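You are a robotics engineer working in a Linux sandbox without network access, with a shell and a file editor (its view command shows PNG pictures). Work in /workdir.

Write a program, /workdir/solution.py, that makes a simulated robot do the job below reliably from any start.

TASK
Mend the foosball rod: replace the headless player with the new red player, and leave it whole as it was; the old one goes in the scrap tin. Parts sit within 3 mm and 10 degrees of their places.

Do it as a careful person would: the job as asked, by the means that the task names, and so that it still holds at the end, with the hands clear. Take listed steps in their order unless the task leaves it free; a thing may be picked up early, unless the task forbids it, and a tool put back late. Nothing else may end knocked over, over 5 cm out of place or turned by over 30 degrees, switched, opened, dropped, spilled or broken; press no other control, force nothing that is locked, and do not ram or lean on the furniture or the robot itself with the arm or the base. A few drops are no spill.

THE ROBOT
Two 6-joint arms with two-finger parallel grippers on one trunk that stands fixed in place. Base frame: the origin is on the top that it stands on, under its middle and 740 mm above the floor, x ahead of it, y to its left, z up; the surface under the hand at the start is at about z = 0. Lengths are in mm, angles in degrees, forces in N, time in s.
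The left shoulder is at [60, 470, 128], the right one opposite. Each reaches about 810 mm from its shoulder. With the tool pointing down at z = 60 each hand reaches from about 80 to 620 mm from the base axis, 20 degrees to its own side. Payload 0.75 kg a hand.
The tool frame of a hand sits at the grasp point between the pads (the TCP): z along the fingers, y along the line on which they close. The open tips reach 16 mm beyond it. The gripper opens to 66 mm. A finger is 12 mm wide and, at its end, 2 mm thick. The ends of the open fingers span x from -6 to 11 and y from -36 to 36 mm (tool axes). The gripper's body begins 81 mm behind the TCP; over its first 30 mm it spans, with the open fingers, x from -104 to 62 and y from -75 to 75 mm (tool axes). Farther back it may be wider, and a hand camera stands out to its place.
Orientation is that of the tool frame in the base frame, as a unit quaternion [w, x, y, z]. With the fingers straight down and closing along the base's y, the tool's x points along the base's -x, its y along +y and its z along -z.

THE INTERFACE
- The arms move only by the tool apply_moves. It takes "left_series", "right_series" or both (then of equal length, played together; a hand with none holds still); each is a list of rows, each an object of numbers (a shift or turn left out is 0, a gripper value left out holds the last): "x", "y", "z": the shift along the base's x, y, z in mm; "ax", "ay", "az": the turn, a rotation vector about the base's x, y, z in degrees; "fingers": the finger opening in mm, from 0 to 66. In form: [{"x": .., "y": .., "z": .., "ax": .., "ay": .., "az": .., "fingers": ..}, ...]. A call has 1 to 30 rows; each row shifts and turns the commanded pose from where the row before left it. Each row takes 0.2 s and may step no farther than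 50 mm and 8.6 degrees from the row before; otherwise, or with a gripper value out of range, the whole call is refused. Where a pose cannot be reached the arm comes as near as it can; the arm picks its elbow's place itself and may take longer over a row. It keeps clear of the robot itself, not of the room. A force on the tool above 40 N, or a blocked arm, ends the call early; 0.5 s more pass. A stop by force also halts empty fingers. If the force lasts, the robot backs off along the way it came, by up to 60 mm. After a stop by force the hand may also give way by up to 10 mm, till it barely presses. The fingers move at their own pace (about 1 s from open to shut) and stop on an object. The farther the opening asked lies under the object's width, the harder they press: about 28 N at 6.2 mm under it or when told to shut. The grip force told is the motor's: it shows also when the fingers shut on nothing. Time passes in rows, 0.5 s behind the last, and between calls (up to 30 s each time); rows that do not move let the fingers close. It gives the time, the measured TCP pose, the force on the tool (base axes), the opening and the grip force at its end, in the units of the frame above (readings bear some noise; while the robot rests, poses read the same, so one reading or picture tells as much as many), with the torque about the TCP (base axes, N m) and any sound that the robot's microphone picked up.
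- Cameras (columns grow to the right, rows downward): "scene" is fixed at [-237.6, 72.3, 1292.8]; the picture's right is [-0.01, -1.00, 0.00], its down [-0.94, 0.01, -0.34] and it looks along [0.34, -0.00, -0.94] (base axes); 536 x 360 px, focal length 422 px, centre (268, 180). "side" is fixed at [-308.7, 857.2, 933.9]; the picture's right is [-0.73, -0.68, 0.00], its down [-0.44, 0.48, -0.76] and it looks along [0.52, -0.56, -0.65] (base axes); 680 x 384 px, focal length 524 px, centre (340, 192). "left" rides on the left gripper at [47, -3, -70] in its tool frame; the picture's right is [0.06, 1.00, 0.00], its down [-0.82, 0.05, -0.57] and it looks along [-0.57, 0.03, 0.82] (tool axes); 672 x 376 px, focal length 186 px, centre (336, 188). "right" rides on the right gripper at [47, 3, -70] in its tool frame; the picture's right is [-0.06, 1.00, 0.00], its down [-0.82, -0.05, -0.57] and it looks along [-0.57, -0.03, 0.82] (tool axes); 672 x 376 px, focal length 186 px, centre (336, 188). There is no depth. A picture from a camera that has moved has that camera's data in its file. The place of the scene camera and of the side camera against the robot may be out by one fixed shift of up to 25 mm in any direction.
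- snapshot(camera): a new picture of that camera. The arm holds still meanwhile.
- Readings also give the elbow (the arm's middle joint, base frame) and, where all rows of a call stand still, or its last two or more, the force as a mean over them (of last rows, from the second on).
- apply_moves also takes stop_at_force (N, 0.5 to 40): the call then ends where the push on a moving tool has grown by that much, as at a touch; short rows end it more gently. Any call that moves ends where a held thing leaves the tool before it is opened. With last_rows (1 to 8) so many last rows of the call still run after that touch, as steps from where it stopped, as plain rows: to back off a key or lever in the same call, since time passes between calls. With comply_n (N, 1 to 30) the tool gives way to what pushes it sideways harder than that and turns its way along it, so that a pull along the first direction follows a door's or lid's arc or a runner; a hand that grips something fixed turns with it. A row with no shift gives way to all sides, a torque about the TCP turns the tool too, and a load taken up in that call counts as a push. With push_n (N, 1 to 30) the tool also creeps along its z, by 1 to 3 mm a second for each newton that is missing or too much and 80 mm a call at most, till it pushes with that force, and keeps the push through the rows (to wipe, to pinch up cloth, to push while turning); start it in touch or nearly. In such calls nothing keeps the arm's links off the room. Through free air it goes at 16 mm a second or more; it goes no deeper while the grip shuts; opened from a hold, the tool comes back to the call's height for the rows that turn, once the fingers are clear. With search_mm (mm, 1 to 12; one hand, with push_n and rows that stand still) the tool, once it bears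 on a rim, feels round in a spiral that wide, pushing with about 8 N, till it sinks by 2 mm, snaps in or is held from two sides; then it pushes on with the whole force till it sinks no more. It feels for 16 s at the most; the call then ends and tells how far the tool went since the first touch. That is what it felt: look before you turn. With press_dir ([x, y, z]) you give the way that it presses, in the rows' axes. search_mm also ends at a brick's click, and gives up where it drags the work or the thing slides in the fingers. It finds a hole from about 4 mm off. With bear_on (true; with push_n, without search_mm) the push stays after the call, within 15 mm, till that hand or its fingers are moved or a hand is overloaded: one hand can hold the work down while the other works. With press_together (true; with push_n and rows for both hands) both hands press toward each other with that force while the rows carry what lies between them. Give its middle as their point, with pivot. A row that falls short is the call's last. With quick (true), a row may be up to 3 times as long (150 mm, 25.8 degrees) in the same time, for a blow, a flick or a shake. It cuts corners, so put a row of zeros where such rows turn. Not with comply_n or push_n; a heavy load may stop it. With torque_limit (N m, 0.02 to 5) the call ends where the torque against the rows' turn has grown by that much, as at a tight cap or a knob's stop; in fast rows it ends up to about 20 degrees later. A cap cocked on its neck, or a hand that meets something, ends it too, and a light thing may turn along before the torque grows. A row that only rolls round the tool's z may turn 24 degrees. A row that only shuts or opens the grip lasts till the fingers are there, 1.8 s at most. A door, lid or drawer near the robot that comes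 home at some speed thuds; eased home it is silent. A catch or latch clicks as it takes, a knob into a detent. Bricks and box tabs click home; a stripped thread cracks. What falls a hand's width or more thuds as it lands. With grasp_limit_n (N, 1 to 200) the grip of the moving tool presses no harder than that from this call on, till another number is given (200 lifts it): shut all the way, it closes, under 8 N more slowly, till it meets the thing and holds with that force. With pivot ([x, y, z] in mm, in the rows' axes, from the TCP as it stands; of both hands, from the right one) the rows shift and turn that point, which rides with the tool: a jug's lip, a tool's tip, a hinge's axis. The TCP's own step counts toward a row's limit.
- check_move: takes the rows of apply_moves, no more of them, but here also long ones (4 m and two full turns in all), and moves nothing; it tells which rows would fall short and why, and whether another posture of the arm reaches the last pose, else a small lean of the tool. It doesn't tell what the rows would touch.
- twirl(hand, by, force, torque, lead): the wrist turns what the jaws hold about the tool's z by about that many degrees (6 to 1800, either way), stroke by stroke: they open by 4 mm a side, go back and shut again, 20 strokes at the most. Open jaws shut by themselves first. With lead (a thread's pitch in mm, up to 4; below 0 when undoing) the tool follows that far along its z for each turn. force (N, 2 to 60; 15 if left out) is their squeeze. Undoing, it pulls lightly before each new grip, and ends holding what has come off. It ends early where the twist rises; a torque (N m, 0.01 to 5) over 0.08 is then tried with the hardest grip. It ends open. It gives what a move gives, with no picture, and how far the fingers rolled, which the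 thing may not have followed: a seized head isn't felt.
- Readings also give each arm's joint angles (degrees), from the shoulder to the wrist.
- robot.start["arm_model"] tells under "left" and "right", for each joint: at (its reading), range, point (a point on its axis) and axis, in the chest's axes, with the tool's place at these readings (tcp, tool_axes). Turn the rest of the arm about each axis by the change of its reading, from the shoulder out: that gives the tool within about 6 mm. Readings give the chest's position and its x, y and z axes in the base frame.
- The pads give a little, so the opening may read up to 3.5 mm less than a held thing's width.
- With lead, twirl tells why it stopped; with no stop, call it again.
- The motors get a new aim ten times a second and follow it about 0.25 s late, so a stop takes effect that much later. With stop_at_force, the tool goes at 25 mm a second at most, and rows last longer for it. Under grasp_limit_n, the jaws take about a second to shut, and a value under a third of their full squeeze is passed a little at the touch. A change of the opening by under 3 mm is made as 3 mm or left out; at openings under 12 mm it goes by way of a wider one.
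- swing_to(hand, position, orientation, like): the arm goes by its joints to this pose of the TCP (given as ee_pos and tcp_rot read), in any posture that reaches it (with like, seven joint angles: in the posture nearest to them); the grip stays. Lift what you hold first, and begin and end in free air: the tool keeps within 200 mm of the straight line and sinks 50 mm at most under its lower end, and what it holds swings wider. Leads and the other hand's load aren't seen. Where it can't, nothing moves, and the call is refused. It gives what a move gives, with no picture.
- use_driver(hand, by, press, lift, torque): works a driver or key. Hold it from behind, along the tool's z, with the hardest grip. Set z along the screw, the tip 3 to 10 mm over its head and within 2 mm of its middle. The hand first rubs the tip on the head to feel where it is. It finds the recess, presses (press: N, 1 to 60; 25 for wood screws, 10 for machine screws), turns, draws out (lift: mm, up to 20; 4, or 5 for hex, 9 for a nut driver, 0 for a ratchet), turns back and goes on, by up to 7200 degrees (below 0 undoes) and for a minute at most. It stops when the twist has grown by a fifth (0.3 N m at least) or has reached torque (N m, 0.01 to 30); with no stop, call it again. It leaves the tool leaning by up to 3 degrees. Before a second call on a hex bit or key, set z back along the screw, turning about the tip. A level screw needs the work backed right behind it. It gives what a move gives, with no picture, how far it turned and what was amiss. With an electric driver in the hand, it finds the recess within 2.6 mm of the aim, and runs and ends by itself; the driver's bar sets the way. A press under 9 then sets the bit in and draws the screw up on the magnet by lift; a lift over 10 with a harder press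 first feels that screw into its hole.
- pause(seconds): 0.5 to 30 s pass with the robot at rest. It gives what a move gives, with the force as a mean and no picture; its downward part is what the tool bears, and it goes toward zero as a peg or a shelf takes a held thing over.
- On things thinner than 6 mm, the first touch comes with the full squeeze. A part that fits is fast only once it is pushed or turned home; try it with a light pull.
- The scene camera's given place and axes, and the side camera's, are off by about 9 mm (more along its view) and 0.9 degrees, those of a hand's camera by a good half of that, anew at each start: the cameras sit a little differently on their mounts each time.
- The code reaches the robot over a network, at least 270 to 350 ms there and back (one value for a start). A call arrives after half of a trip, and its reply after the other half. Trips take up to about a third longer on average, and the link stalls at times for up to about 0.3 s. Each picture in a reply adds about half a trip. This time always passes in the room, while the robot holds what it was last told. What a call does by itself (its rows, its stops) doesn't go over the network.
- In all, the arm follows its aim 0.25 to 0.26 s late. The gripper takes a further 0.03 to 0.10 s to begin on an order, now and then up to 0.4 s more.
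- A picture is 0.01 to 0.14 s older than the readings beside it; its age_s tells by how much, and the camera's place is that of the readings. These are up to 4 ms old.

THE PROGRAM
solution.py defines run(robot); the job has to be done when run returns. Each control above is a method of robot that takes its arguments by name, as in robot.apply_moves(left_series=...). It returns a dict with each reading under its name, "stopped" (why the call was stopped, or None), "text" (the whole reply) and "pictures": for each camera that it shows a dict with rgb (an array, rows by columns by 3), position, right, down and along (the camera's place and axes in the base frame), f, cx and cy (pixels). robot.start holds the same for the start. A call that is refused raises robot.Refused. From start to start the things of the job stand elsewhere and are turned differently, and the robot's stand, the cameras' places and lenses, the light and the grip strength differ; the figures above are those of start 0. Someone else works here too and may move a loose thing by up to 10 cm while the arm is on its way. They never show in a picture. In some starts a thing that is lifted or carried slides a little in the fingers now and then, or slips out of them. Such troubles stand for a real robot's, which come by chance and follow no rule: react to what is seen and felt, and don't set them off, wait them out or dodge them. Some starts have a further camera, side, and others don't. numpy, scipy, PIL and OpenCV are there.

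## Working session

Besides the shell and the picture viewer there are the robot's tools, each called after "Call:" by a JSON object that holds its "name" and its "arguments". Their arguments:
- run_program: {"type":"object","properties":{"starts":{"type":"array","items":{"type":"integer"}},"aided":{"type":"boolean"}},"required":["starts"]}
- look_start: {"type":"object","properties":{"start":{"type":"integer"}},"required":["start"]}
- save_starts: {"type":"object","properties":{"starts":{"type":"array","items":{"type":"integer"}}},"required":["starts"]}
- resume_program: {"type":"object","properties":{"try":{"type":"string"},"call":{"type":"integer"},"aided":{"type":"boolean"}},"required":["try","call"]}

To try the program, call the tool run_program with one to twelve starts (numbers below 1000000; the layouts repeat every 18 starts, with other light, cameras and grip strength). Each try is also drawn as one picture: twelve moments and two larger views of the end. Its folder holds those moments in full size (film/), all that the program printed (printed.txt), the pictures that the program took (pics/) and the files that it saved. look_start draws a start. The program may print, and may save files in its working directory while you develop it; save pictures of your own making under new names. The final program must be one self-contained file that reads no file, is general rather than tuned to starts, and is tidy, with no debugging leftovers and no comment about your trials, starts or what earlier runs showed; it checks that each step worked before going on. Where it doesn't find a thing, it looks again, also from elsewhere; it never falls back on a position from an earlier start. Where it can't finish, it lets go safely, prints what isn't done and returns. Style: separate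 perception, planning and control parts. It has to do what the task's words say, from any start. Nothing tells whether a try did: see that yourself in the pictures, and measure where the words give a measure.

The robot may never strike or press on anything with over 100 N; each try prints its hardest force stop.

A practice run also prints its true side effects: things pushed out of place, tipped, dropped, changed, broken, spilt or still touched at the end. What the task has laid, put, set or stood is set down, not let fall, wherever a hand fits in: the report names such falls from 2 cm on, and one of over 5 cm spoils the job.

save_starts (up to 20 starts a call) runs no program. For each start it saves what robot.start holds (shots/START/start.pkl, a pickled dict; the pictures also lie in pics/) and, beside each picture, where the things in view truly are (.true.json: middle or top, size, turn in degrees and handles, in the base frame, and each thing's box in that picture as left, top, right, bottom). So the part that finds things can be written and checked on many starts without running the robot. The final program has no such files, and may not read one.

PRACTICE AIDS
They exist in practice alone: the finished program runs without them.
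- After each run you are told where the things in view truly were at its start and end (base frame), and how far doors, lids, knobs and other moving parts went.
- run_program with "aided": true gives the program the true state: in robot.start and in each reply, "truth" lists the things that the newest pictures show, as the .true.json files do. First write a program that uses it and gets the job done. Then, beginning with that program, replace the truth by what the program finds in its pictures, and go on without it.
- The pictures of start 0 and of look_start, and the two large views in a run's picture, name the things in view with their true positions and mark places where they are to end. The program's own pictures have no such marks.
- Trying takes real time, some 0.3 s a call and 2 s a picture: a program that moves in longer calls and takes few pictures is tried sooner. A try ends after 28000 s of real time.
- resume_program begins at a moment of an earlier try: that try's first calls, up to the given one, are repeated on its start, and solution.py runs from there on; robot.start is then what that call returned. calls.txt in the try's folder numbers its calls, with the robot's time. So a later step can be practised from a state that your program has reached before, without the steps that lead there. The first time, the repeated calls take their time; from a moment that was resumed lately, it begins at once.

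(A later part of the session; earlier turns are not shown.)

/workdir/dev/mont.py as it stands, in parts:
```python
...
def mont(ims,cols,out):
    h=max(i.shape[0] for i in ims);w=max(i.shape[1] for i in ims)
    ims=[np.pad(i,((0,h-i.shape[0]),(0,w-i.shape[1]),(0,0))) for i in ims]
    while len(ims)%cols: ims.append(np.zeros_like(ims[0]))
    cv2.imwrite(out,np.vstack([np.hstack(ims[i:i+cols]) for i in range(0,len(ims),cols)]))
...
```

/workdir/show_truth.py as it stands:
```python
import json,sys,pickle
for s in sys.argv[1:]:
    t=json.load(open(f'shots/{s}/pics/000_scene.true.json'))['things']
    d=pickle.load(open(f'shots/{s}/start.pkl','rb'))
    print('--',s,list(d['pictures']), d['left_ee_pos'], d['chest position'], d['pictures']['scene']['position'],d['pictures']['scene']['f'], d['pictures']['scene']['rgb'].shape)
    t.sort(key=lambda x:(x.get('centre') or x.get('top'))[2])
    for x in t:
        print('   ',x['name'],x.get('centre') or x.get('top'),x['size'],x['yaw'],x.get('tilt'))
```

```bash
cd /workdir && cat src/b_shapes.py src/c_vision.py
```

```text
# ======================================================================
# Shapes
# ======================================================================

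COLOURS = {"red": (170, 38, 30), "white": (205, 195, 175), "black": (42, 38, 35),
           "yellow": (205, 165, 25), "blue": (50, 85, 120), "steel": (190, 185, 180),
           "skin": (200, 145, 100), "wood": (175, 135, 85), "grey": (62, 60, 58),
           "handle": (130, 90, 45), "rod": (125, 120, 112)}


class Solid:
    """A convex piece of one colour. A rough one only hides what lies behind it."""

    def __init__(self, points, colour, rough=False, planes=None):
        self.points, self.colour, self.rough = np.asarray(points, float), colour, rough
        if planes is None:
            planes = np.unique(ConvexHull(self.points).equations.round(5), axis=0)
        self.planes = planes
        self.middle = self.points.mean(axis=0)
        self.radius = np.linalg.norm(self.points - self.middle, axis=1).max()

    def moved(self, T):
        normals = self.planes[:, :3] @ T[:3, :3].T
        planes = np.c_[normals, self.planes[:, 3] - normals @ T[:3, 3]]
        return Solid(apply(T, self.points), self.colour, self.rough, planes)


def placed(solids, T):
    return [solid.moved(T) for solid in solids]


def block(low, high, colour, rounding=0.0, rough=False):
    low, high = np.array(low, float), np.array(high, float)
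    signs = np.array([[x, y, z] for x in (-1, 1) for y in (-1, 1) for z in (-1, 1)], float)
    ways = (signs[1:] + 1) / 2
    ways /= np.linalg.norm(ways, axis=1, keepdims=True)
    corner = (high - low) / 2 - rounding + rounding * ways
    return Solid(np.unique(((low + high) / 2 + signs[:, None] * corner).reshape(-1, 3), axis=0), colour, rough)


def turned(profile, colour, at=(0, 0, 0), sides=24, rough=False):
    """A solid of revolution about z, from (radius, z) pairs."""
    a = np.arange(sides) * 2 * np.pi / sides
    rings = [np.c_[r * np.cos(a), r * np.sin(a), np.full(sides, z)] for r, z in profile]
    return Solid(np.vstack(rings) + at, colour, rough)


def dome(middle, radius, start, colour):
    """The part of a ball that lies beyond latitude start, its pole towards x."""
    angles = np.radians(np.linspace(start, 90, 7))
    ball = turned(zip(radius * np.cos(angles), radius * np.sin(angles)), colour, sides=16)
    return ball.moved(pose(middle, rot([0, 90, 0])))


def finger_shapes():
    """The finger on the tool's +y side, its tip's face at y = 0."""
    wedge = [(4.95, 0, 16), (4.95, 1.5, 16), (-4.95, 0, 16), (-4.95, 1.5, 16), (13.2, 19.6, -25),
             (-26.8, 6.06, -45), (14, 6.06, -45), (-8, 19.6, -25), (0, 30, -45)]
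    knuckle = [(11, 14, -10), (14, 50, -22), (22, 50, -40), (22, 6, -35), (-26, 5.5, -42), (-17, 50, -30),
               (-10, 14, -10), (-35, 7, -70), (-25, 60, -70), (25, 60, -60), (25, 7, -60)]
    return np.array(wedge), np.array(knuckle)


FINGERS = {side: [Solid(points * [1, side, 1], "black", rough=bool(i))
                  for i, points in enumerate(finger_shapes())] for side in (-1, 1)}


def fingers_at(gap):
    return [solid.moved(pose([0, side * gap / 2, 0])) for side in (-1, 1) for solid in FINGERS[side]]


def figure(head):
    """A player: its bore is the z axis, its underside z = 0, its head towards x."""
    solids = [block((-14, -9.3, 0), (10.8, 9.3, 28), "red", 1),
              block((-28, -7.4, 4), (-12, 7.4, 24), "white", 2.5),
              block((-49, -4.85, 8.55), (-26, 4.85, 19.45), "red", 2),
              block((-57, -6.75, 0.2), (-47.3, 6.75, 27.8), "black", 1.5)]
    if head:
        solids += [dome((22.8, 0, 14), 9.1, -90, "skin"), dome((22.8, 0, 14), 9.4, 19.7, "black")]
    return solids


class Kind:
    """One sort of part that goes on the rod."""

    def __init__(self, name, solids, height, width):
        self.name, self.solids, self.height, self.width = name, solids, height, width
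        self.round = len(solids) < 4


PLAYER = Kind("player", figure(True), 28.0, 18.6)
HEADLESS = Kind("headless player", figure(False), 28.0, 18.6)
SPACER = Kind("spacer", [turned([(9.1, 0), (9.1, 26)], "white")], 26.0, 18.2)
BUFFER = Kind("buffer", [turned([(12.35, 0), (12.35, 14)], "black")], 14.0, 24.7)
CAP = Kind("end cap", [turned([(10.35, 0), (10.35, 18.6), (7.6, 22)], "yellow")], 22.0, 20.7)

# The rod's axis is z, the table is z = 0 and the players' heads point towards x.
ROD_TOP = 240.5
VICE = [block((-59.6, -44.5, 0), (59.6, 44.5, 7.35), "grey"),
        *(turned([(6.1, 0), (3.7, 2)], "steel", (x, y, 7.35), 12) for x in (-47.2, 47.2) for y in (-32, 32)),
        *(block((x - 9.3, -21.7, 7.35), (x + 9.3, 21.7, 39.6), "blue", 2) for x in (-20.3, 20.3)),
        turned([(14, 7), (14, 55), (10, 62)], "handle", rough=True),
        block((-4, -4, 62), (4, 4, ROD_TOP), "rod", rough=True)]
SEATS = [(BUFFER, 62.0), (PLAYER, 76.0), (SPACER, 104.0), (HEADLESS, 130.0),
         (SPACER, 158.0), (PLAYER, 184.0), (BUFFER, 212.0), (CAP, 227.0)]


# ======================================================================
# Perception
# ======================================================================

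class View:
    """A picture and the pose of its camera."""

    def __init__(self, picture):
        axes = np.c_[picture["right"], picture["down"], picture["along"]]
        self.pose = pose(picture["position"], Rotation.from_matrix(axes).as_matrix())
        self.focal = picture["f"]
        self.centre = np.array([picture["cx"] - 0.5, picture["cy"] - 0.5])
        self.image = cv2.GaussianBlur(picture["rgb"].astype(np.float32), (0, 0), 0.6)
        self.size = np.array(self.image.shape[1::-1])

    def inward(self, points):
        return (np.asarray(points, float) - self.pose[:3, 3]) @ self.pose[:3, :3]

    def project(self, points):
        P = self.inward(points)
        return P[..., :2] / np.maximum(P[..., 2:], 1.0) * self.focal + self.centre

    def rays(self, pixels):
        return np.c_[(pixels - self.centre) / self.focal, np.ones(len(pixels))] @ self.pose[:3, :3].T

    def on_plane(self, pixels, z):
        """Where the rays of these pixels meet the level z."""
        rays, eye = self.rays(np.atleast_2d(pixels)), self.pose[:3, 3]
        return eye + rays * ((z - eye[2]) / np.minimum(rays[:, 2], -1e-3))[:, None]

    def inside(self, pixels, border=3):
        return ((pixels > border) & (pixels < self.size - 1 - border)).all(axis=-1)

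    def cast(self, solids, pixels):
        """For each pixel, which solid it shows (-1 for none) and how deep."""
        rays, eye = self.rays(pixels), self.pose[:3, 3]
        units = rays / np.linalg.norm(rays, axis=1, keepdims=True)
        depth, who = np.full(len(rays), np.inf), np.full(len(rays), -1)
        for k, solid in enumerate(solids):
            to = solid.middle - eye
            near = np.flatnonzero(to @ to - (units @ to) ** 2 < solid.radius ** 2)
            if not len(near):
                continue
            rate = rays[near] @ solid.planes[:, :3].T
            rate[rate == 0] = 1e-12
            t = -(solid.planes[:, :3] @ eye + solid.planes[:, 3]) / rate
            enter = np.where(rate < 0, t, 0).max(axis=1)
            hit = (enter < np.where(rate > 0, t, np.inf).min(axis=1)) & (enter < depth[near]) & (enter > 0)
            depth[near[hit]], who[near[hit]] = enter[hit], k
        return who, depth


def sample(image, pixels):
    pixels = pixels.astype(np.float32)
    return cv2.remap(image, pixels[..., 0], pixels[..., 1], cv2.INTER_LINEAR, borderMode=cv2.BORDER_REPLICATE)


class Outline:
    """Points on the visible outlines of some solids, and the change of colour across them."""

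    def __init__(self, view, solids, others=(), spacing=2.0):
        rims = [(np.zeros(0, int), np.zeros((0, 3)), np.zeros((0, 2)))]
        for k, solid in enumerate(solids):
            if not solid.rough and view.inward(solid.points)[:, 2].min() > 10:
                points, normals = self.rim(view, solid, spacing)
                rims.append((np.full(len(points), k), points, normals))
        who, points, normals = (np.concatenate(column) for column in zip(*rims))
        pixels = view.project(points)
        seen = view.inside(pixels)
        who, points, normals, pixels = who[seen], points[seen], normals[seen], pixels[seen]

        scene = [*solids, *others]
        hits, depths = view.cast(scene, np.vstack([pixels + d * normals for d in (-1.5, -0.1, 1.5)]))
        (within, at, beyond), depth = hits.reshape(3, -1), depths.reshape(3, -1)[2]
        colours = np.array([COLOURS[solid.colour] for solid in scene] + [COLOURS["wood"]], float)
        change = colours[beyond] - colours[who]
        contrast = np.linalg.norm(change, axis=1)
        seen = (within == who) & (at == who) & (depth > view.inward(points)[:, 2] - 1) & (contrast > 50)
        self.who, self.points, self.normals = who[seen], points[seen], normals[seen]
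        self.pixels, self.contrast = pixels[seen], contrast[seen]
        self.change = change[seen] / self.contrast[:, None]

    @staticmethod
    def rim(view, solid, spacing):
        pixels, depth = view.project(solid.points), view.inward(solid.points)[:, 2]
        i = cv2.convexHull(pixels.astype(np.float32), returnPoints=False)[:, 0]
        j = np.roll(i, -1)
        sides = pixels[j] - pixels[i]
        lengths = np.linalg.norm(sides, axis=1) + 1e-9
        ends = np.r_[0, np.cumsum(lengths)]
        marks = np.arange(spacing / 2, ends[-1], spacing)
        side = np.searchsorted(ends, marks) - 1
        i, j, part = i[side], j[side], (marks - ends[side]) / lengths[side]
        part = (part * depth[i] / (part * depth[i] + (1 - part) * depth[j]))[:, None]
        normals = np.c_[sides[side, 1], -sides[side, 0]] / lengths[side, None]
        return solid.points[i] * (1 - part) + solid.points[j] * part, normals

    def find_edges(self, view, reach):
        """How far out along its normal each point's edge lies, and how clear it is."""
        t = np.arange(-reach - 1, reach + 1.01, 0.5)
        strips = sample(view.image, self.pixels[:, None] + t[:, None] * self.normals[:, None])
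        profile = np.einsum("ntc,nc->nt", strips, self.change)
        slope, t = profile[:, 2:] - profile[:, :-2], t[1:-1]
        best = (slope * np.exp(-0.5 * (t / (1.2 * reach)) ** 2))[:, 1:-1].argmax(axis=1) + 1
        a, b, c = (slope[np.arange(len(best)), best + d] for d in (-1, 0, 1))
        offset = t[best] + 0.5 * np.clip(0.5 * (a - c) / np.minimum(a - 2 * b + c, -1e-6), -1, 1)
        return offset, np.clip(b / (0.15 * self.contrast), 0, 1) ** 2 * (b > 0.05 * self.contrast)


class Fit:
    """Lays the outlines of a body on the edges in a picture.

    The body starts at pose guess; slack says by how much it may be off, along
    and about its own axes. quality is the share of outline that lies on edges.
    """

    def __init__(self, view, solids, guess, slack, others=(), reaches=(6, 4, 3, 2, 2)):
        self.pose, self.quality, self.count = guess.copy(), 0.0, 0
        self.information = np.zeros((6, 6))
        prior = np.diag(1.0 / np.square(np.array(slack, float)))
        for reach in reaches:
            outline = Outline(view, placed(solids, self.pose), others)
            self.count = len(outline.points)
            if self.count < 8:
                self.quality = 0.0
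                return
            offset, clear = outline.find_edges(view, reach)
            normals, local = outline.normals, apply(inv(self.pose), outline.points)
            goal = (outline.pixels * normals).sum(axis=1) + offset
            for narrowing in range(2, 6):
                points = apply(self.pose, local)
                P = view.inward(points)
                miss = goal - (view.project(points) * normals).sum(axis=1)
                pull = np.c_[normals, -(normals * P[:, :2]).sum(axis=1) / P[:, 2]] * view.focal / P[:, 2:]
                pull = pull @ view.pose[:3, :3].T @ self.pose[:3, :3]
                J = np.c_[pull, np.radians(np.cross(local, pull))]
                weight = clear / (1 + (miss * narrowing / reach) ** 2) / max(1.0, reach / 3) ** 2
                self.information = J.T @ (J * weight[:, None])
                so_far = step_between(np.eye(4), inv(guess) @ self.pose)
                change = np.linalg.solve(self.information + prior, J.T @ (weight * miss) - prior @ so_far)
                self.pose = self.pose @ pose(change[:3], rot(change[3:]))
            self.good = clear * (np.abs(miss) < 1.0)
            self.who = outline.who
            self.quality = float(self.good.mean())


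class Calibration:
    """Learns where the fingers truly are, against the vice, for a reading of the arm.

    A Gaussian process: offsets of the joints, of the tool and of the vice's
    assumed place, and a remainder that changes slowly with the pose.
    """

    SPREAD = np.array([0.5, 0.5, 0.5, 2.5, 2.5, 2.5, 4, 3, 3, 1, 1, 1, 30, 30, 1, 0.2, 0.2, 10])
    REMAINDER = np.array([1.0, 1.0, 1.0, 0.25, 0.25, 0.25])
    NOISE = np.array([0.15, 0.15, 0.2, 0.05, 0.05, 0.05])

    def __init__(self, kin, vice):
        self.kin, self.vice = kin, np.array(vice, float)
        self.sights = []

    def features(self, read, seed):
        q = self.kin.inverse(read, seed)
        J = self.kin.chain(seed if q is None else q)[1]
        tool, world = np.kron(np.eye(2), read[:3, :3]), np.eye(6)
        world[:3, 3:] = -np.radians(cross_matrix(read[:3, 3] - self.vice))
        place = np.r_[read[:3, 3] / 120.0, read[:3, :3].ravel() / 1.2]
        return np.hstack([J, tool, world]) * self.SPREAD, place

    def covariance(self, a, b):
        return a[0] @ b[0].T + np.diag(self.REMAINDER ** 2) * np.exp(-0.5 * np.sum((a[1] - b[1]) ** 2))

    def learn(self, read, seed, true, information):
        noise = np.linalg.inv(information + 1e-4 * np.eye(6)) + np.diag(self.NOISE ** 2)
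        self.sights = self.sights[:6] + self.sights[6:][-40:]
        self.sights.append((self.features(read, seed), step_between(read, true), noise))
        K = np.block([[self.covariance(a[0], b[0]) + (a[2] if a is b else 0) for b in self.sights]
                      for a in self.sights])
        self.weights = np.linalg.solve(K, np.concatenate([sight[1] for sight in self.sights]))

    def error(self, read, seed):
        if not self.sights:
            return np.zeros(6)
        here = self.features(read, seed)
        return np.hstack([self.covariance(here, sight[0]) for sight in self.sights]) @ self.weights

    def true(self, read, seed):
        return stepped(read, self.error(read, seed))

    def reading(self, true, seed):
        read = true
        for _ in range(3):
            read = stepped(true, -self.error(read, seed))
        return read
```

```bash
cd /workdir && cat src/e_arm.py dev/dbg.py dev/load.py dev/mont.py dev/e4.py dev/e5.py
```

```text
# ======================================================================
# Control
# ======================================================================

class Arm:
    """Moves one arm in the frame of its own readings.

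    Friction keeps each joint behind its aim, by one amount as it rises and
    by another as it falls. Both are learnt on the way and added to the aim.
    """

    FIRST_LAG = np.array([[0.2, 0.3, 0.1, 0.5, 0.6, 0.3],
                          [-0.2, -1.8, -1.0, -0.5, -0.2, -0.3]])
    MOST_LAG = np.array([0.8, 3.2, 2.8, 1.2, 1.8, 1.2])

    def __init__(self, robot, side):
        self.robot, self.side = robot, side
        start = robot.start
        chest = pose(start["chest position"], np.array(start["chest axes"]).T)
        self.kin = Kinematics(start["arm_model"][side], chest)
        self.lag = self.FIRST_LAG.copy()
        self.note(start)
        self.aim = self.pose.copy()

    def note(self, reply):
        w, x, y, z = reply[self.side + "_tcp_rot"]
        self.gap = reply[self.side + "_finger_gap"]
        self.force = np.array(reply[self.side + "_wrist_force"])
        self.stopped = reply["stopped"]
        self.q = np.array(reply[self.side + "_joint angles"])[Kinematics.JOINTS]
        self.locate(pose(reply[self.side + "_ee_pos"], Rotation.from_quat([x, y, z, w]).as_matrix()))

    def locate(self, T):
        self.pose = T
        q = self.kin.inverse(T, self.q)
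        if q is not None:
            self.q = q

    def send(self, aims, fingers=None, rest=0, **options):
        """Plays a series of aims; tells whether it ran to its end."""
        rows = []
        for aim in aims:
            step = step_between(self.aim, aim)
            count = max(1, int(np.ceil(max(norm(step[:3]) / 48, norm(step[3:]) / 8.3))))
            rows += [dict(zip(("x", "y", "z", "ax", "ay", "az"), map(float, step / count)))
                     for _ in range(count)]
            self.aim = aim
        rows += [{"x": 0.0} for _ in range(rest)]
        if fingers is not None:
            rows[0]["fingers"] = float(fingers)
        for first in range(0, len(rows), 30):
            self.note(self.robot.apply_moves(**{self.side + "_series": rows[first:first + 30]}, **options))
            if self.stopped:
                self.aim = self.pose.copy()
                return False
        return True

    def follow(self, path, learn=True, rest=1, **options):
        """Runs through the poses of path, one a row."""
        q_aim = self.kin.inverse(self.aim, self.q)
        q_aim = self.q.copy() if q_aim is None else q_aim
        q, held, way, aims = self.q, self.q.copy(), np.zeros(6), []
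        for T in path:
            q = self.kin.inverse(T, q)
            if q is None or self.kin.margin(q) < 0.5:
                raise Trouble("a pose is out of the arm's reach")
            moves = (np.abs(q - held) > 0.03) | ((q - held) * way > 0)
            way = np.where(moves, np.sign(q - held), way)
            held = np.where(moves, q, held)
            q_aim = np.where(moves, q + np.where(way > 0, self.lag[0], self.lag[1]), q_aim)
            aims.append(self.kin.forward(q_aim))
        done = self.send(aims, rest=rest, **options)
        if done and learn:
            lag = np.clip(q_aim - self.q, -self.MOST_LAG, self.MOST_LAG)
            self.lag[0] = np.where(way > 0, lag, self.lag[0])
            self.lag[1] = np.where(way < 0, lag, self.lag[1])
        return done

    def line(self, goal, pace=30.0, via=(), **options):
        """Goes in straight lines, pace mm a row at most, and eases into the goal."""
        path, last = [], self.pose
        for corner in [*via, goal]:
            step = step_between(last, corner)
            rows = max(norm(step[:3]) / pace, norm(step[3:]) / 7.0)
            marks = [rows]
            if corner is goal:
                marks = [rows - left for left in (0.6, 0.2, 0.0) if left < 0.7 * rows] or marks
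            marks = [*np.linspace(0, marks[0], int(np.ceil(marks[0])) + 1)[1:-1], *marks]
            path += [stepped(last, step * (mark / rows if rows else 1.0)) for mark in marks]
            last = corner
        return self.follow(path, **options)

    def settle(self, goal, tolerance=0.4, tries=5):
        """Corrects till the reading agrees with the goal."""
        for _ in range(tries):
            miss = step_between(self.pose, goal)
            if norm(miss[:2]) < tolerance and abs(miss[2]) < 2 * tolerance and norm(miss[3:]) < 1.5 * tolerance:
                return True
            if not self.line(goal, pace=10.0):
                break
        return False
import pickle,os
np.set_printoptions(precision=2,suppress=True,linewidth=200)
def draw(v,solids,others=(),size=480,pad=15,k=None,box=None):
    o=Outline(v,solids,others)
    U=o.pixels if len(o.pixels) else np.array([[0,0],v.size])
    lo=np.maximum(U.min(0)-pad,0).astype(int);hi=(U.max(0)+pad).astype(int)
    if box is not None: lo,hi=np.array(box[:2]),np.array(box[2:])
    im=np.clip(v.image[lo[1]:hi[1],lo[0]:hi[0],::-1],0,255).astype(np.uint8)
    if k is None:k=min(8,size/max(im.shape[:2]))
    im=cv2.resize(im,None,fx=k,fy=k,interpolation=cv2.INTER_CUBIC)
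    for u in o.pixels: cv2.circle(im,tuple(np.round((u-lo+.5)*k-.5).astype(int).tolist()),1 if k>3 else 0,(0,255,0),-1)
    return im
import sys,glob
sys.path.insert(0,'/workdir/dev')
from mont import mont
for f in sorted(glob.glob('/workdir/src/[a-y]_*.py'))+['/workdir/dev/dbg.py']:
    exec(compile(open(f).read(),f,'exec'))
KINDS={k.name:k for k in(PLAYER,HEADLESS,SPACER,BUFFER,CAP)}
import sys,cv2,numpy as np
def mont(ims,cols,out):
    h=max(i.shape[0] for i in ims);w=max(i.shape[1] for i in ims)
    ims=[np.pad(i,((0,h-i.shape[0]),(0,w-i.shape[1]),(0,0))) for i in ims]
    while len(ims)%cols: ims.append(np.zeros_like(ims[0]))
    cv2.imwrite(out,np.vstack([np.hstack(ims[i:i+cols]) for i in range(0,len(ims),cols)]))
if __name__=='__main__':
    cols=int(sys.argv[1]); mont([cv2.imread(f) for f in sys.argv[2:]],cols,'pics/m.png')
def run(robot):
    log=[]
    try: go(robot,log)
    finally: pickle.dump(log,open('log.pkl','wb'))
def go(robot,log):
    c=np.array([t for t in robot.start['truth'] if t['name']=='yellow end cap'][0]['centre']);c[2]=0
    W=pose(c,spin(-90))
    a=Arm(robot,'left');cal=Calibration(a.kin,c)
    v=View(robot.start['pictures']['left']);told=inv(a.pose)@v.pose;v.pose=told
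    f=Fit(v,fingers_at(a.gap),np.eye(4),(15,15,15,.05,.05,.05),reaches=(25,20,14,10,6,4,3,2))
    mount=inv(f.pose)@told;print('mount',f.quality,mount[:3,3])
    seats=list(SEATS);held=[None]
    def stand(): return placed(VICE,W)+[s for k,z in seats for s in placed(k.solids,raised(W,z))]
    def now(): return cal.true(a.pose,a.q)
    def look(tag,learn=True,reaches=(6,4,3,2,2),slack=(3,3,3,1,1,1)):
        p=robot.snapshot(camera='left')['pictures']['left'];v=View(p);read=v.pose@inv(told);a.locate(read)
        G=now();v.pose=G@mount;oth=placed(fingers_at(a.gap),G)
        if held[0]:
            k,H=held[0];f=Fit(v,k.solids,G@H,(3,1,3,2,5,3),oth+stand());H=inv(G)@f.pose;held[0]=(k,H)
            print('   held',round(f.quality,2),f.count,H[:3,3],rotvec(H[:3,:3]@tool_axes(0).T));oth+=placed(k.solids,G@H)
        if learn:
            F=pose(G[:3,3]);f=Fit(v,placed(stand(),inv(F)),F,slack,oth,reaches)
            T=F@inv(f.pose)@G
            if f.quality>.55:cal.learn(read,a.q,T,f.information)
            print('   look',tag,round(f.quality,2),f.count,step_between(G,T))
        log.append(dict(tag=tag,pic=p,hand=now(),mount=mount,gap=a.gap,seats=[(k.name,z) for k,z in seats],held=held[0] and (held[0][0].name,held[0][1]),W=W))
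    def at(p,yaw=-90,lean=0): return pose(c+p,tool_axes(yaw,lean))
    def go(G,n=0,**k):
        R=cal.reading(G,a.q);a.line(R,**k)
        if n:a.settle(R,1.0,n)
        print('go',G[:3,3]-c,step_between(G,now()),a.force,a.gap,a.stopped)
    def grip(g,n=5):
        a.send([],fingers=g,rest=n);print('grip',g,a.gap)
    go(at([0,20,320]));look('a',reaches=(16,14,12,10,8,6,4,3,2,2),slack=(20,20,10,4,4,4))
    for G in (at([70,40,290]),at([0,10,285],-50),at([0,0,280])):
        go(G);look('b',reaches=(12,10,8,6,4,3,2,2),slack=(8,8,5,2,2,2))
    park=[[120,60,0],[120,110,0],[-90,70,0],[120,10,0]]
    for n in range(4):
        k,z=seats[-1];zg=z+k.height-min(14,k.height-2)+16
        if n==0:zg=z+3+16
        grip(42,3)
        go(at([0,0,max(zg+18,268)]),pace=15);go(at([0,0,zg]),2,pace=8);look('pre%d'%n)
        grip(0);seats.pop();held[0]=(k,inv(now())@raised(W,z));look('grip%d'%n)
        z0=now()[2,3];lift=ROD_TOP-z+12
        for dz in ([4,10,18,lift] if n==0 else [lift/2,lift]):
            go(at([0,0,z0+dz]),pace=5,learn=False)
        look('off%d'%n)
        go(at([0,0,z0+lift+25]));look('above%d'%n)
        top=z0+lift+25;h=z0-z
        go(at(np.array(park[n])+[0,0,min(top,285)]));go(at(np.array(park[n])+[0,0,h+25]),1);look('low%d'%n,False)
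        for dz in (8,3,0,-3):
            go(at(np.array(park[n])+[0,0,h+dz]),pace=4,learn=False)
        look('down%d'%n,False)
        grip(42);held[0]=None
        go(at(np.array(park[n])+[0,0,h+35]),pace=10);look('left%d'%n,False)
        go(at(np.array(park[n])+[0,0,285]));go(at([0,0,275]));look('rod%d'%n)
    go(at([0,30,262],-90,20));look('rod');go(at([20,30,262],-120,30));look('rod');go(at([0,0,275],-45));look('rod')
def run(robot):
    log=[]
    try: go(robot,log)
    finally: pickle.dump(log,open('log.pkl','wb'))
def go(robot,log):
    print(list(robot.start))
    old=pickle.load(open('/workdir/runs/006_start7/log.pkl','rb'))
    st=pickle.load(open('/workdir/shots/7/start.pkl','rb'))
    r=robot.pause(seconds=.5)
    robot.start={**st,**{k:v for k,v in r.items() if k!='pictures'}}
    c=np.array([240.,200,0]);a=Arm(robot,'left');b=Arm(robot,'right');cal=Calibration(a.kin,c)
    R0=Rotation.from_quat(np.roll(st['left_tcp_rot'],-1)).as_matrix()
    told=inv(pose(st['left_ee_pos'],R0))@View(st['pictures']['left']).pose
    for e in old:
        if e['tag'][:3] in('a','b','pre','rod'):cal.learn(View(e['pic']).pose@inv(told),a.q,e['hand'],np.eye(6)*30)
    def now(): return cal.true(a.pose,a.q)
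    def at(p,yaw=-90,lean=0): return pose(p,tool_axes(yaw,lean))
    def go(G,n=0,**k):
        R=cal.reading(G,a.q);a.line(R,**k)
        if n:a.settle(R,1.0,n)
    def snap(cam,tag): log.append(dict(tag=tag,pic=robot.snapshot(camera=cam)['pictures'][cam],left=a.pose,right=b.pose,hand=now()))
    go(at([310,200,280]));go(at([310,200,262]),pace=5)
    q=a.kin.inverse(a.aim,a.q);data=[]
    for d,n in((.12,26),(-.12,42)):
        for i in range(n):
            q=q+d*np.array([.5,1,-1,1,1,1]);a.send([a.kin.forward(q)]);data.append(np.r_[q,a.q,a.force])
    log.append(dict(tag='ramp',data=np.array(data)))
    go(at([361,260,280]));go(at([361,260,60]));go(at([361,260,20]),2,pace=6);a.send([],fingers=0,rest=5);print(a.gap)
    go(at([361,260,260]));go(at([370,0,250],-90,70))
    b.line(at([370,-200,280],90,45));b.line(at([370,-70,235],90,45));snap('right','under');snap('left','under')
    b.line(at([370,-60,215],90,55));snap('right','under')
    b.line(at([370,-190,250],90,45))
    go(at([330,60,200],-90,0),via=[cal.reading(at([370,60,250],-90,30),a.q)]);snap('right','g')
    go(at([380,80,200],-180,0));snap('right','g');snap('scene','g');snap('side','g')
```

```bash
cd /workdir && cat > dev/t7.py <<'E'
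exec(open('/workdir/dev/load.py').read())
log=pickle.load(open('runs/007_start7/log.pkl','rb'))
print([e['tag'] for e in log])
d=log[0]['data']
for r in d: print(r[6:12]-r[:6], r[6:12]-d[0,6:12], r[12:])
ims=[]
for e in log[1:]:
    im=e['pic']['rgb'][:,:,::-1]
    ims.append(im)
mont(ims,2,'pics/m.png')
E
python3 dev/t7.py
```

```text
['ramp', 'under', 'under', 'under', 'g', 'g', 'g', 'g']
[ 0.13  1.79 -0.97  0.15  0.52 -0.01] [0. 0. 0. 0. 0. 0.] [  9.3 -12.    7.4]
[ 0.07  1.64 -0.81  0.03  0.39 -0.13] [ 0.   -0.03  0.03 -0.   -0.01  0.  ] [ 8.2 -9.2  6.6]
[-0.05  1.43 -0.58  0.03  0.24 -0.29] [-0.06 -0.12  0.15  0.12 -0.04 -0.04] [ 2.9 -2.6 -1.2]
[-0.13  1.28 -0.47  0.39  0.35 -0.2 ] [-0.08 -0.14  0.14  0.59  0.19  0.17] [-2.3  1.1 -6.1]
[-0.15  1.13 -0.37  0.15  0.29 -0.31] [-0.05 -0.17  0.12  0.48  0.25  0.18] [-1.1  2.5 -7.2]
[-0.05  0.98 -0.21  0.03  0.16 -0.26] [ 0.12 -0.21  0.16  0.47  0.24  0.35] [-0.1  1.9 -4.5]
[-0.12  0.95 -0.43  0.16  0.62 -0.35] [ 0.11 -0.12 -0.18  0.73  0.82  0.38] [-5.6  7.1 -9.2]
[-0.16  0.77 -0.3   0.04  0.43 -0.46] [ 0.13 -0.18 -0.17  0.72  0.75  0.39] [-6.2  6.3 -9.4]
[-0.12  0.7  -0.29  0.04  0.48  0.03] [ 0.23 -0.13 -0.29  0.84  0.92  1.  ] [ -6.8   8.8 -10. ]
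[-0.09  0.56 -0.32 -0.09  0.41  0.  ] [ 0.32 -0.15 -0.44  0.83  0.98  1.09] [-7.4  8.  -9.7]
[ 0.    0.49 -0.34 -0.21  0.38  0.2 ] [ 0.47 -0.1  -0.57  0.83  1.06  1.41] [-3.7  6.2 -6. ]
[-0.03  0.34 -0.45  0.13  0.48  0.02] [ 0.5  -0.13 -0.8   1.3   1.28  1.35] [-8.4  9.4 -8.8]
[-0.16  0.32 -0.45  0.13  0.48  0.01] [ 0.43 -0.03 -0.92  1.42  1.41  1.46] [-7.8  9.2 -9.6]
[-0.17  0.15 -0.29  0.01  0.25  0.02] [ 0.48 -0.07 -0.88  1.41  1.3   1.59] [-5.4  6.6 -5.6]
[-0.12  0.35 -0.54  0.03  0.52  0.12] [ 0.59  0.24 -1.25  1.56  1.68  1.8 ] [-8.  10.  -9.5]
[-0.14  0.26 -0.51 -0.09  0.45  0.04] [ 0.63  0.28 -1.34  1.56  1.73  1.85] [-5.7  8.9 -8. ]
[-0.08  0.34 -0.59  0.05  0.65  0.16] [ 0.74  0.47 -1.54  1.82  2.05  2.09] [ -8.3  10.3 -10. ]
[ 0.06  0.32 -0.65 -0.18  0.62  0.15] [ 0.95  0.57 -1.72  1.7   2.14  2.19] [-6.   8.2 -6.8]
[-0.06  0.45 -0.62  0.08  0.65  0.12] [ 0.89  0.82 -1.82  2.08  2.3   2.29] [ -8.5  10.5 -10. ]
[ 0.02  0.36 -0.57 -0.16  0.57  0.12] [ 1.03  0.85 -1.88  1.97  2.33  2.41] [-6.6  8.5 -5.9]
[-0.02  0.23 -0.44  0.3   0.39  0.03] [ 1.05  0.85 -1.87  2.55  2.28  2.44] [-6.9  7.9 -7.2]
[-0.07  0.18 -0.39  0.18  0.27 -0.  ] [ 1.06  0.91 -1.94  2.55  2.28  2.52] [-8.3 10.4 -9.7]
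[-0.05  0.33 -0.55  0.23  0.6  -0.01] [ 1.14  1.19 -2.22  2.71  2.72  2.64] [-8.3  9.9 -9.9]
[-0.05  0.26 -0.52  0.11  0.52 -0.06] [ 1.2   1.23 -2.31  2.71  2.77  2.71] [-5.6  8.5 -6.3]
[-0.05  0.13 -0.38 -0.01  0.4  -0.12] [ 1.26  1.22 -2.3   2.72  2.76  2.76] [-3.2  5.1 -1.6]
[-0.09  0.25 -0.36  0.15  0.57 -0.18] [ 1.27  1.46 -2.4   2.99  3.05  2.83] [-7.9 10.3 -9.6]
[-0.01  0.33 -0.47  0.26  0.6  -0.03] [ 1.3   1.42 -2.38  2.98  2.96  2.86] [-6.8 10.2 -7.9]
[ 0.06  0.58 -0.7   0.39  0.81  0.1 ] [ 1.31  1.55 -2.49  3.    3.05  2.87] [-9.  10.4 -9.1]
[ 0.12  0.7  -0.85  0.15  0.88  0.33] [ 1.31  1.55 -2.52  2.64  3.    2.97] [-5.4  5.6 -5. ]
[ 0.18  0.85 -1.03  0.27  1.03  0.44] [ 1.31  1.58 -2.58  2.64  3.03  2.97] [-2.8  2.8 -2.6]
[ 0.26  0.94 -1.09  0.37  0.9   0.41] [ 1.33  1.55 -2.52  2.61  2.78  2.82] [ 2.8 -4.3  5.3]
[ 0.22  1.06 -1.17  0.48  0.98  0.43] [ 1.23  1.55 -2.48  2.61  2.75  2.72] [ 3.  -3.9  5.7]
[ 0.15  1.19 -1.29  0.6   1.09  0.42] [ 1.1   1.56 -2.48  2.61  2.74  2.59] [ 2.8 -4.8  5.7]
[ 0.22  1.26 -1.06  0.35  0.71  0.38] [ 1.1   1.52 -2.13  2.23  2.24  2.43] [ 4.9 -7.7  5.6]
[ 0.16  1.39 -1.16  0.46  0.82  0.38] [ 0.99  1.52 -2.11  2.23  2.22  2.31] [ 6.  -8.3  6.1]
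[ 0.05  1.5  -1.26  0.58  0.92  0.34] [ 0.82  1.52 -2.09  2.23  2.21  2.15] [ 3.1 -3.9  1.4]
[ 0.13  1.63 -1.32  0.36  1.01  0.5 ] [ 0.84  1.53 -2.03  1.88  2.17  2.19] [ 6.6 -8.6  6.4]
[ 0.11  1.76 -1.31  0.47  1.    0.45] [ 0.76  1.53 -1.9   1.88  2.04  2.02] [ 5.1 -7.6  4. ]
[ 0.1   1.79 -1.29  0.35  0.97  0.3 ] [ 0.69  1.44 -1.76  1.63  1.9   1.75] [ 7.6 -8.9  7.3]
[ 0.25  1.91 -1.18  0.11  0.78  0.28] [ 0.78  1.44 -1.53  1.28  1.59  1.61] [  8.9 -12.4   7.8]
[ 0.14  1.91 -1.14  0.33  0.75  0.26] [ 0.61  1.32 -1.37  1.38  1.43  1.46] [  8.2 -10.4   5.5]
[ 0.17  2.01 -1.24  0.45  0.87  0.34] [ 0.58  1.3  -1.35  1.38  1.43  1.43] [  6.9 -10.1   4.5]
[ 0.03  2.13 -1.38  0.57  1.01  0.26] [ 0.38  1.31 -1.38  1.38  1.46  1.23] [  9.4 -12.    8.3]
[ 0.1   1.92 -1.17  0.31  0.7   0.33] [ 0.39  0.97 -1.04  0.99  1.02  1.18] [ 10.2 -12.5   8.4]
[ 0.14  1.92 -1.12  0.43  0.77  0.43] [ 0.37  0.86 -0.87  0.99  0.97  1.16] [  9.6 -11.7   8.1]
[ 0.07  2.01 -1.24  0.55  0.92  0.42] [ 0.24  0.82 -0.87  0.99  1.01  1.03] [  8.6 -11.    7.1]
[ 0.    2.09 -1.29  0.67  1.02  0.41] [ 0.11  0.78 -0.8   0.99  0.98  0.9 ] [  9.1 -10.5   7. ]
[ 0.1   1.87 -1.11  0.41  0.74  0.52] [ 0.15  0.45 -0.5   0.61  0.58  0.88] [ 10.8 -12.4   7.2]
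[ 0.15  1.97 -1.12  0.41  0.78  0.44] [ 0.14  0.42 -0.39  0.5   0.51  0.69] [  8.8 -11.9   8.9]
[ 0.08  2.03 -1.19  0.53  0.91  0.43] [ 0.01  0.36 -0.34  0.5   0.51  0.56] [  7.6 -10.3   6.1]
[ 0.05  1.81 -1.03  0.51  0.65  0.12] [-0.08  0.02 -0.06  0.35  0.14  0.13] [ 11.  -11.9   8.1]
[ 0.04  1.9  -1.04  0.63  0.69  0.  ] [-0.15 -0.01  0.05  0.36  0.05 -0.11] [ 10.7 -12.8   7.7]
[-0.01  1.98 -1.07  0.75  0.76  0.02] [-0.26 -0.05  0.14  0.36  0.   -0.22] [ 7.9 -9.1  4.4]
[-0.01  1.85 -1.02  0.17  0.77 -0.01] [-0.32 -0.3   0.31 -0.35 -0.11 -0.37] [ 10.4 -10.9   8.2]
[ 0.06  1.88 -0.92  0.28  0.65  0.11] [-0.32 -0.39  0.52 -0.36 -0.34 -0.36] [  9.6 -11.8   7.9]
[ 0.15  1.76 -0.88  0.28  0.74  0.25] [-0.28 -0.63  0.69 -0.48 -0.37 -0.34] [  9.7 -11.9   8.9]
[ 0.09  1.85 -0.93  0.4   0.82  0.25] [-0.4  -0.66  0.76 -0.48 -0.42 -0.46] [  7.7 -10.1   5.3]
[ 0.04  1.99 -1.08  0.52  0.94  0.26] [-0.51 -0.63  0.73 -0.47 -0.41 -0.57] [ 7.5 -9.6  4.9]
[ 0.07  1.73 -0.81  0.39  0.62  0.32] [-0.55 -1.02  1.12 -0.73 -0.86 -0.64] [  9.8 -11.5   7.4]
[ 0.05  1.83 -0.93  0.51  0.75  0.28] [-0.62 -1.04  1.12 -0.73 -0.85 -0.79] [  8.4 -10.2   5.6]
[-0.06  1.93 -1.05  0.63  0.88  0.31] [-0.79 -1.05  1.12 -0.72 -0.83 -0.88] [  8.  -10.1   6. ]
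[ 0.03  1.72 -0.95  0.39  0.67 -0.07] [-0.76 -1.38  1.34 -1.08 -1.17 -1.38] [ 9.7 -9.8  8.1]
[ 0.07  1.82 -1.05  0.4   0.8   0.01] [-0.78 -1.41  1.35 -1.2  -1.15 -1.42] [ 5.8 -6.3  1.6]
[ 0.12  1.82 -0.98  0.51  0.62  0.13] [-0.79 -1.53  1.55 -1.21 -1.45 -1.42] [ 10.4 -10.5   8.6]
[-0.02  1.93 -1.07  0.63  0.72  0.05] [-0.99 -1.54  1.58 -1.2  -1.48 -1.62] [ 8.  -9.3  3.9]
[ 0.01  2.   -1.21  0.52  0.91  0.19] [-1.02 -1.59  1.56 -1.43 -1.41 -1.6 ] [  8.4 -10.    6. ]
[ 0.13  1.98 -1.19  0.52  0.93  0.44] [-0.96 -1.72  1.69 -1.55 -1.51 -1.47] [  9.6 -11.3   8.3]
[ 0.01  1.94 -1.22  0.18  1.02  0.32] [-1.14 -1.89  1.79 -2.01 -1.54 -1.71] [ 9.4 -7.9  7.5]
```

View /workdir/pics/m.png

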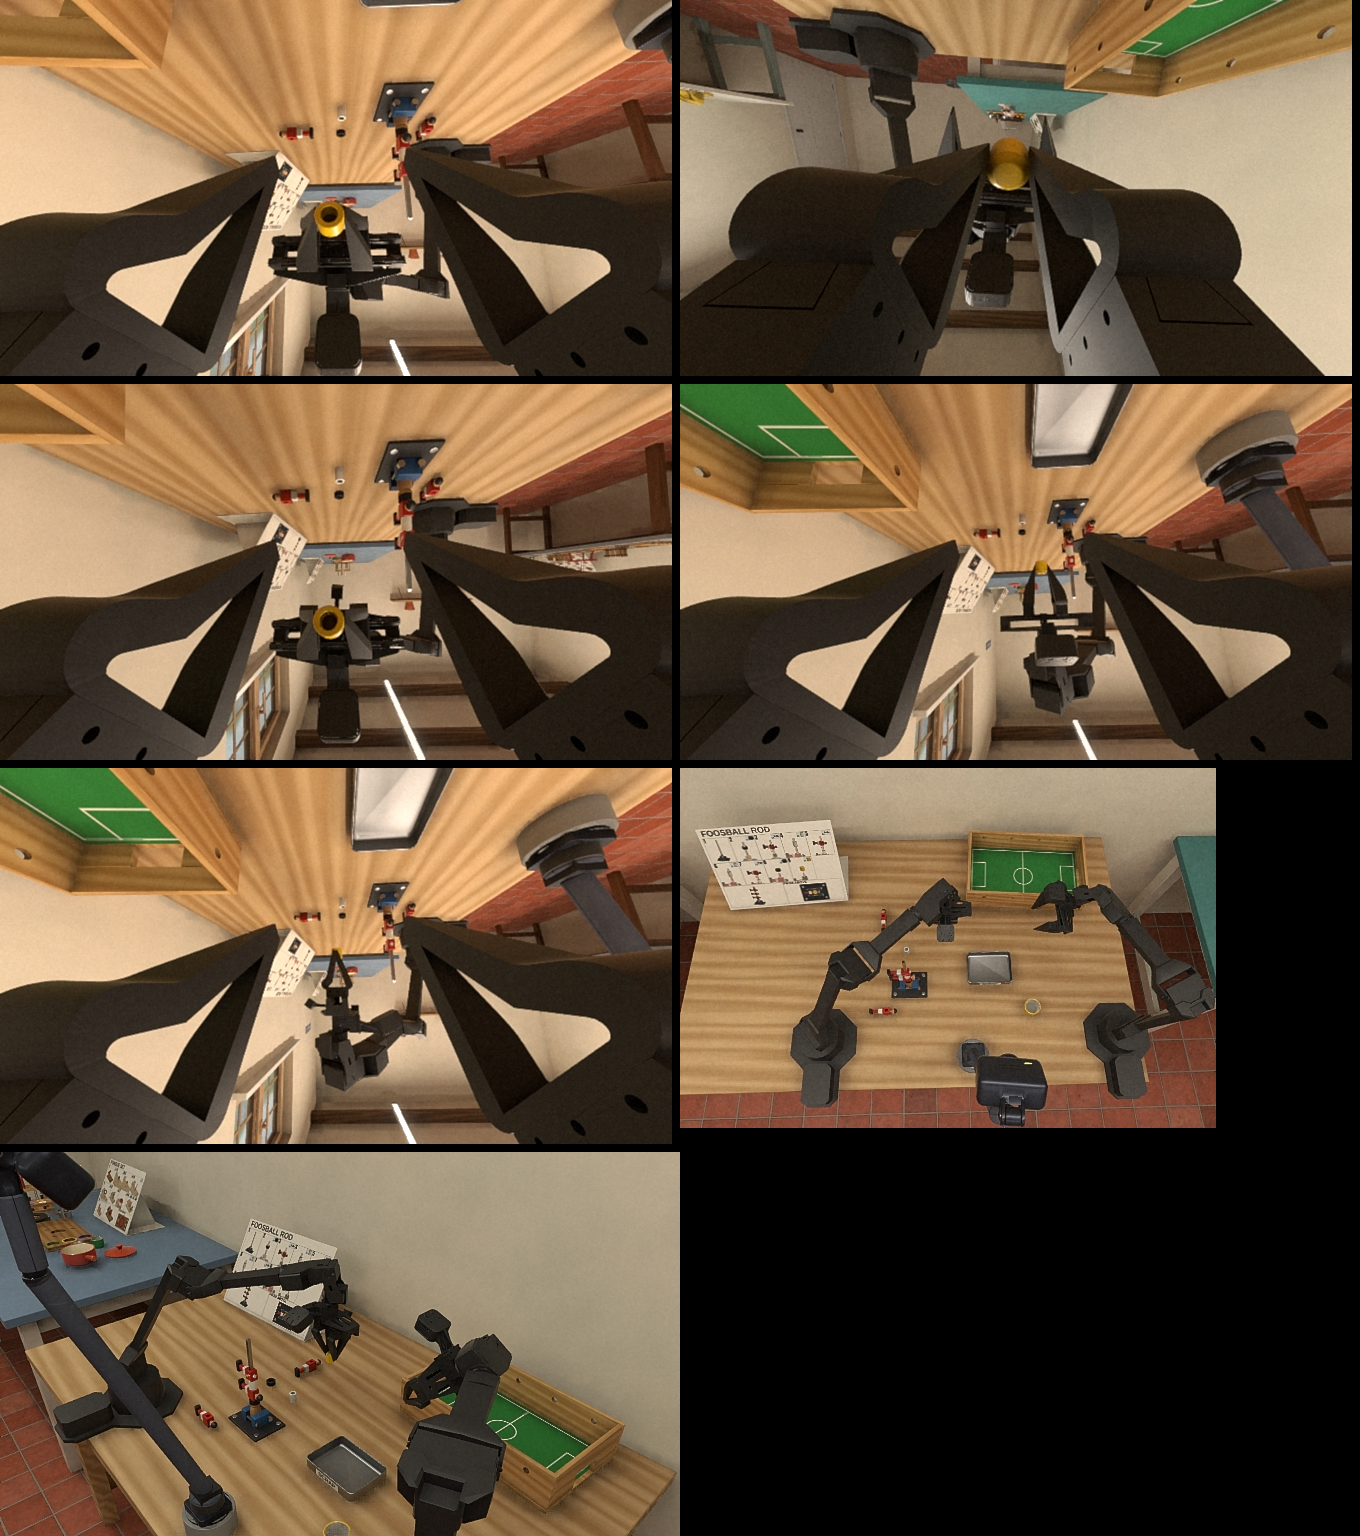

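```bash
cd /workdir && cat > dev/t7.py <<'E'
exec(open('/workdir/dev/load.py').read())
log=pickle.load(open('runs/007_start7/log.pkl','rb'))
def crop(i,x0,y0,x1,y1,k):
    return cv2.resize(log[i]['pic']['rgb'][y0:y1,x0:x1,::-1],None,fx=k,fy=k,interpolation=cv2.INTER_CUBIC)
mont([crop(1,300,190,360,250,8),crop(3,300,208,360,268,8),crop(6,10,45,180,150,4),crop(4,290,160,440,340,3),crop(5,290,160,440,340,3),crop(7,240,70,400,220,3.5)],3,'pics/m.png')
E
python3 dev/t7.py; python3 show_truth.py 2>/dev/null | head -30; cat shots/7/pics/*scene.true.json | head -120
```

```text
{"time_s": 0.0, "things": [{"name": "rubber buffer", "centre": [240.0, 200.0, 69.0], "size": [25.0, 25.0, 14.0], "yaw": -90.0, "tilt": 0, "foot_top_z": [62.0, 76.0]}, {"name": "red player", "centre": [240.0, 212.0, 90.0], "size": [90.0, 19.0, 28.0], "yaw": -90.0, "tilt": 0, "foot_top_z": [76.0, 104.0], "box": [209, 205, 238, 213]}, {"name": "white spacer", "centre": [240.0, 200.0, 117.0], "size": [18.0, 18.0, 26.0], "yaw": -90.0, "tilt": 0, "foot_top_z": [104.0, 130.0]}, {"name": "red player", "centre": [477.0, 293.0, 14.0], "size": [90.0, 19.0, 28.0], "yaw": 1.0, "tilt": 0, "foot_top_z": [0.0, 28.0], "box": [201, 141, 207, 165]}, {"name": "white spacer", "centre": [240.0, 200.0, 171.0], "size": [18.0, 18.0, 26.0], "yaw": -90.0, "tilt": 1, "foot_top_z": [158.0, 184.0]}, {"name": "red player", "centre": [240.0, 212.0, 197.0], "size": [90.0, 19.0, 28.0], "yaw": -90.0, "tilt": 1, "foot_top_z": [183.0, 212.0], "box": [204, 195, 236, 203]}, {"name": "rubber buffer", "centre": [240.0, 201.0, 219.0], "size": [25.0, 25.0, 14.0], "yaw": -90.0, "tilt": 1, "foot_top_z": [211.0, 226.0]}, {"name": "yellow end cap", "centre": [240.0, 200.0, 238.0], "size": [21.0, 21.0, 22.0], "yaw": -90.0, "tilt": 0, "foot_top_z": [227.0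, 249.0], "box": [219, 189, 227, 198]}, {"name": "headless player", "centre": [240.0, 222.0, 144.0], "size": [71.0, 19.0, 28.0], "yaw": -90.0, "tilt": 0, "foot_top_z": [129.0, 158.0], "box": [207, 201, 231, 208]}, {"name": "foot scrap", "top": [290.0, -70.0, 4.0], "size": [144.0, 104.0], "yaw": -90.0}, {"name": "yellow dip pot", "centre": [150.0, -200.0, 19.0], "size": [52.0, 51.0, 38.0], "yaw": -83.0, "tilt": 0, "foot_top_z": [0.0, 38.0], "box": [343, 230, 361, 248]}]}
```

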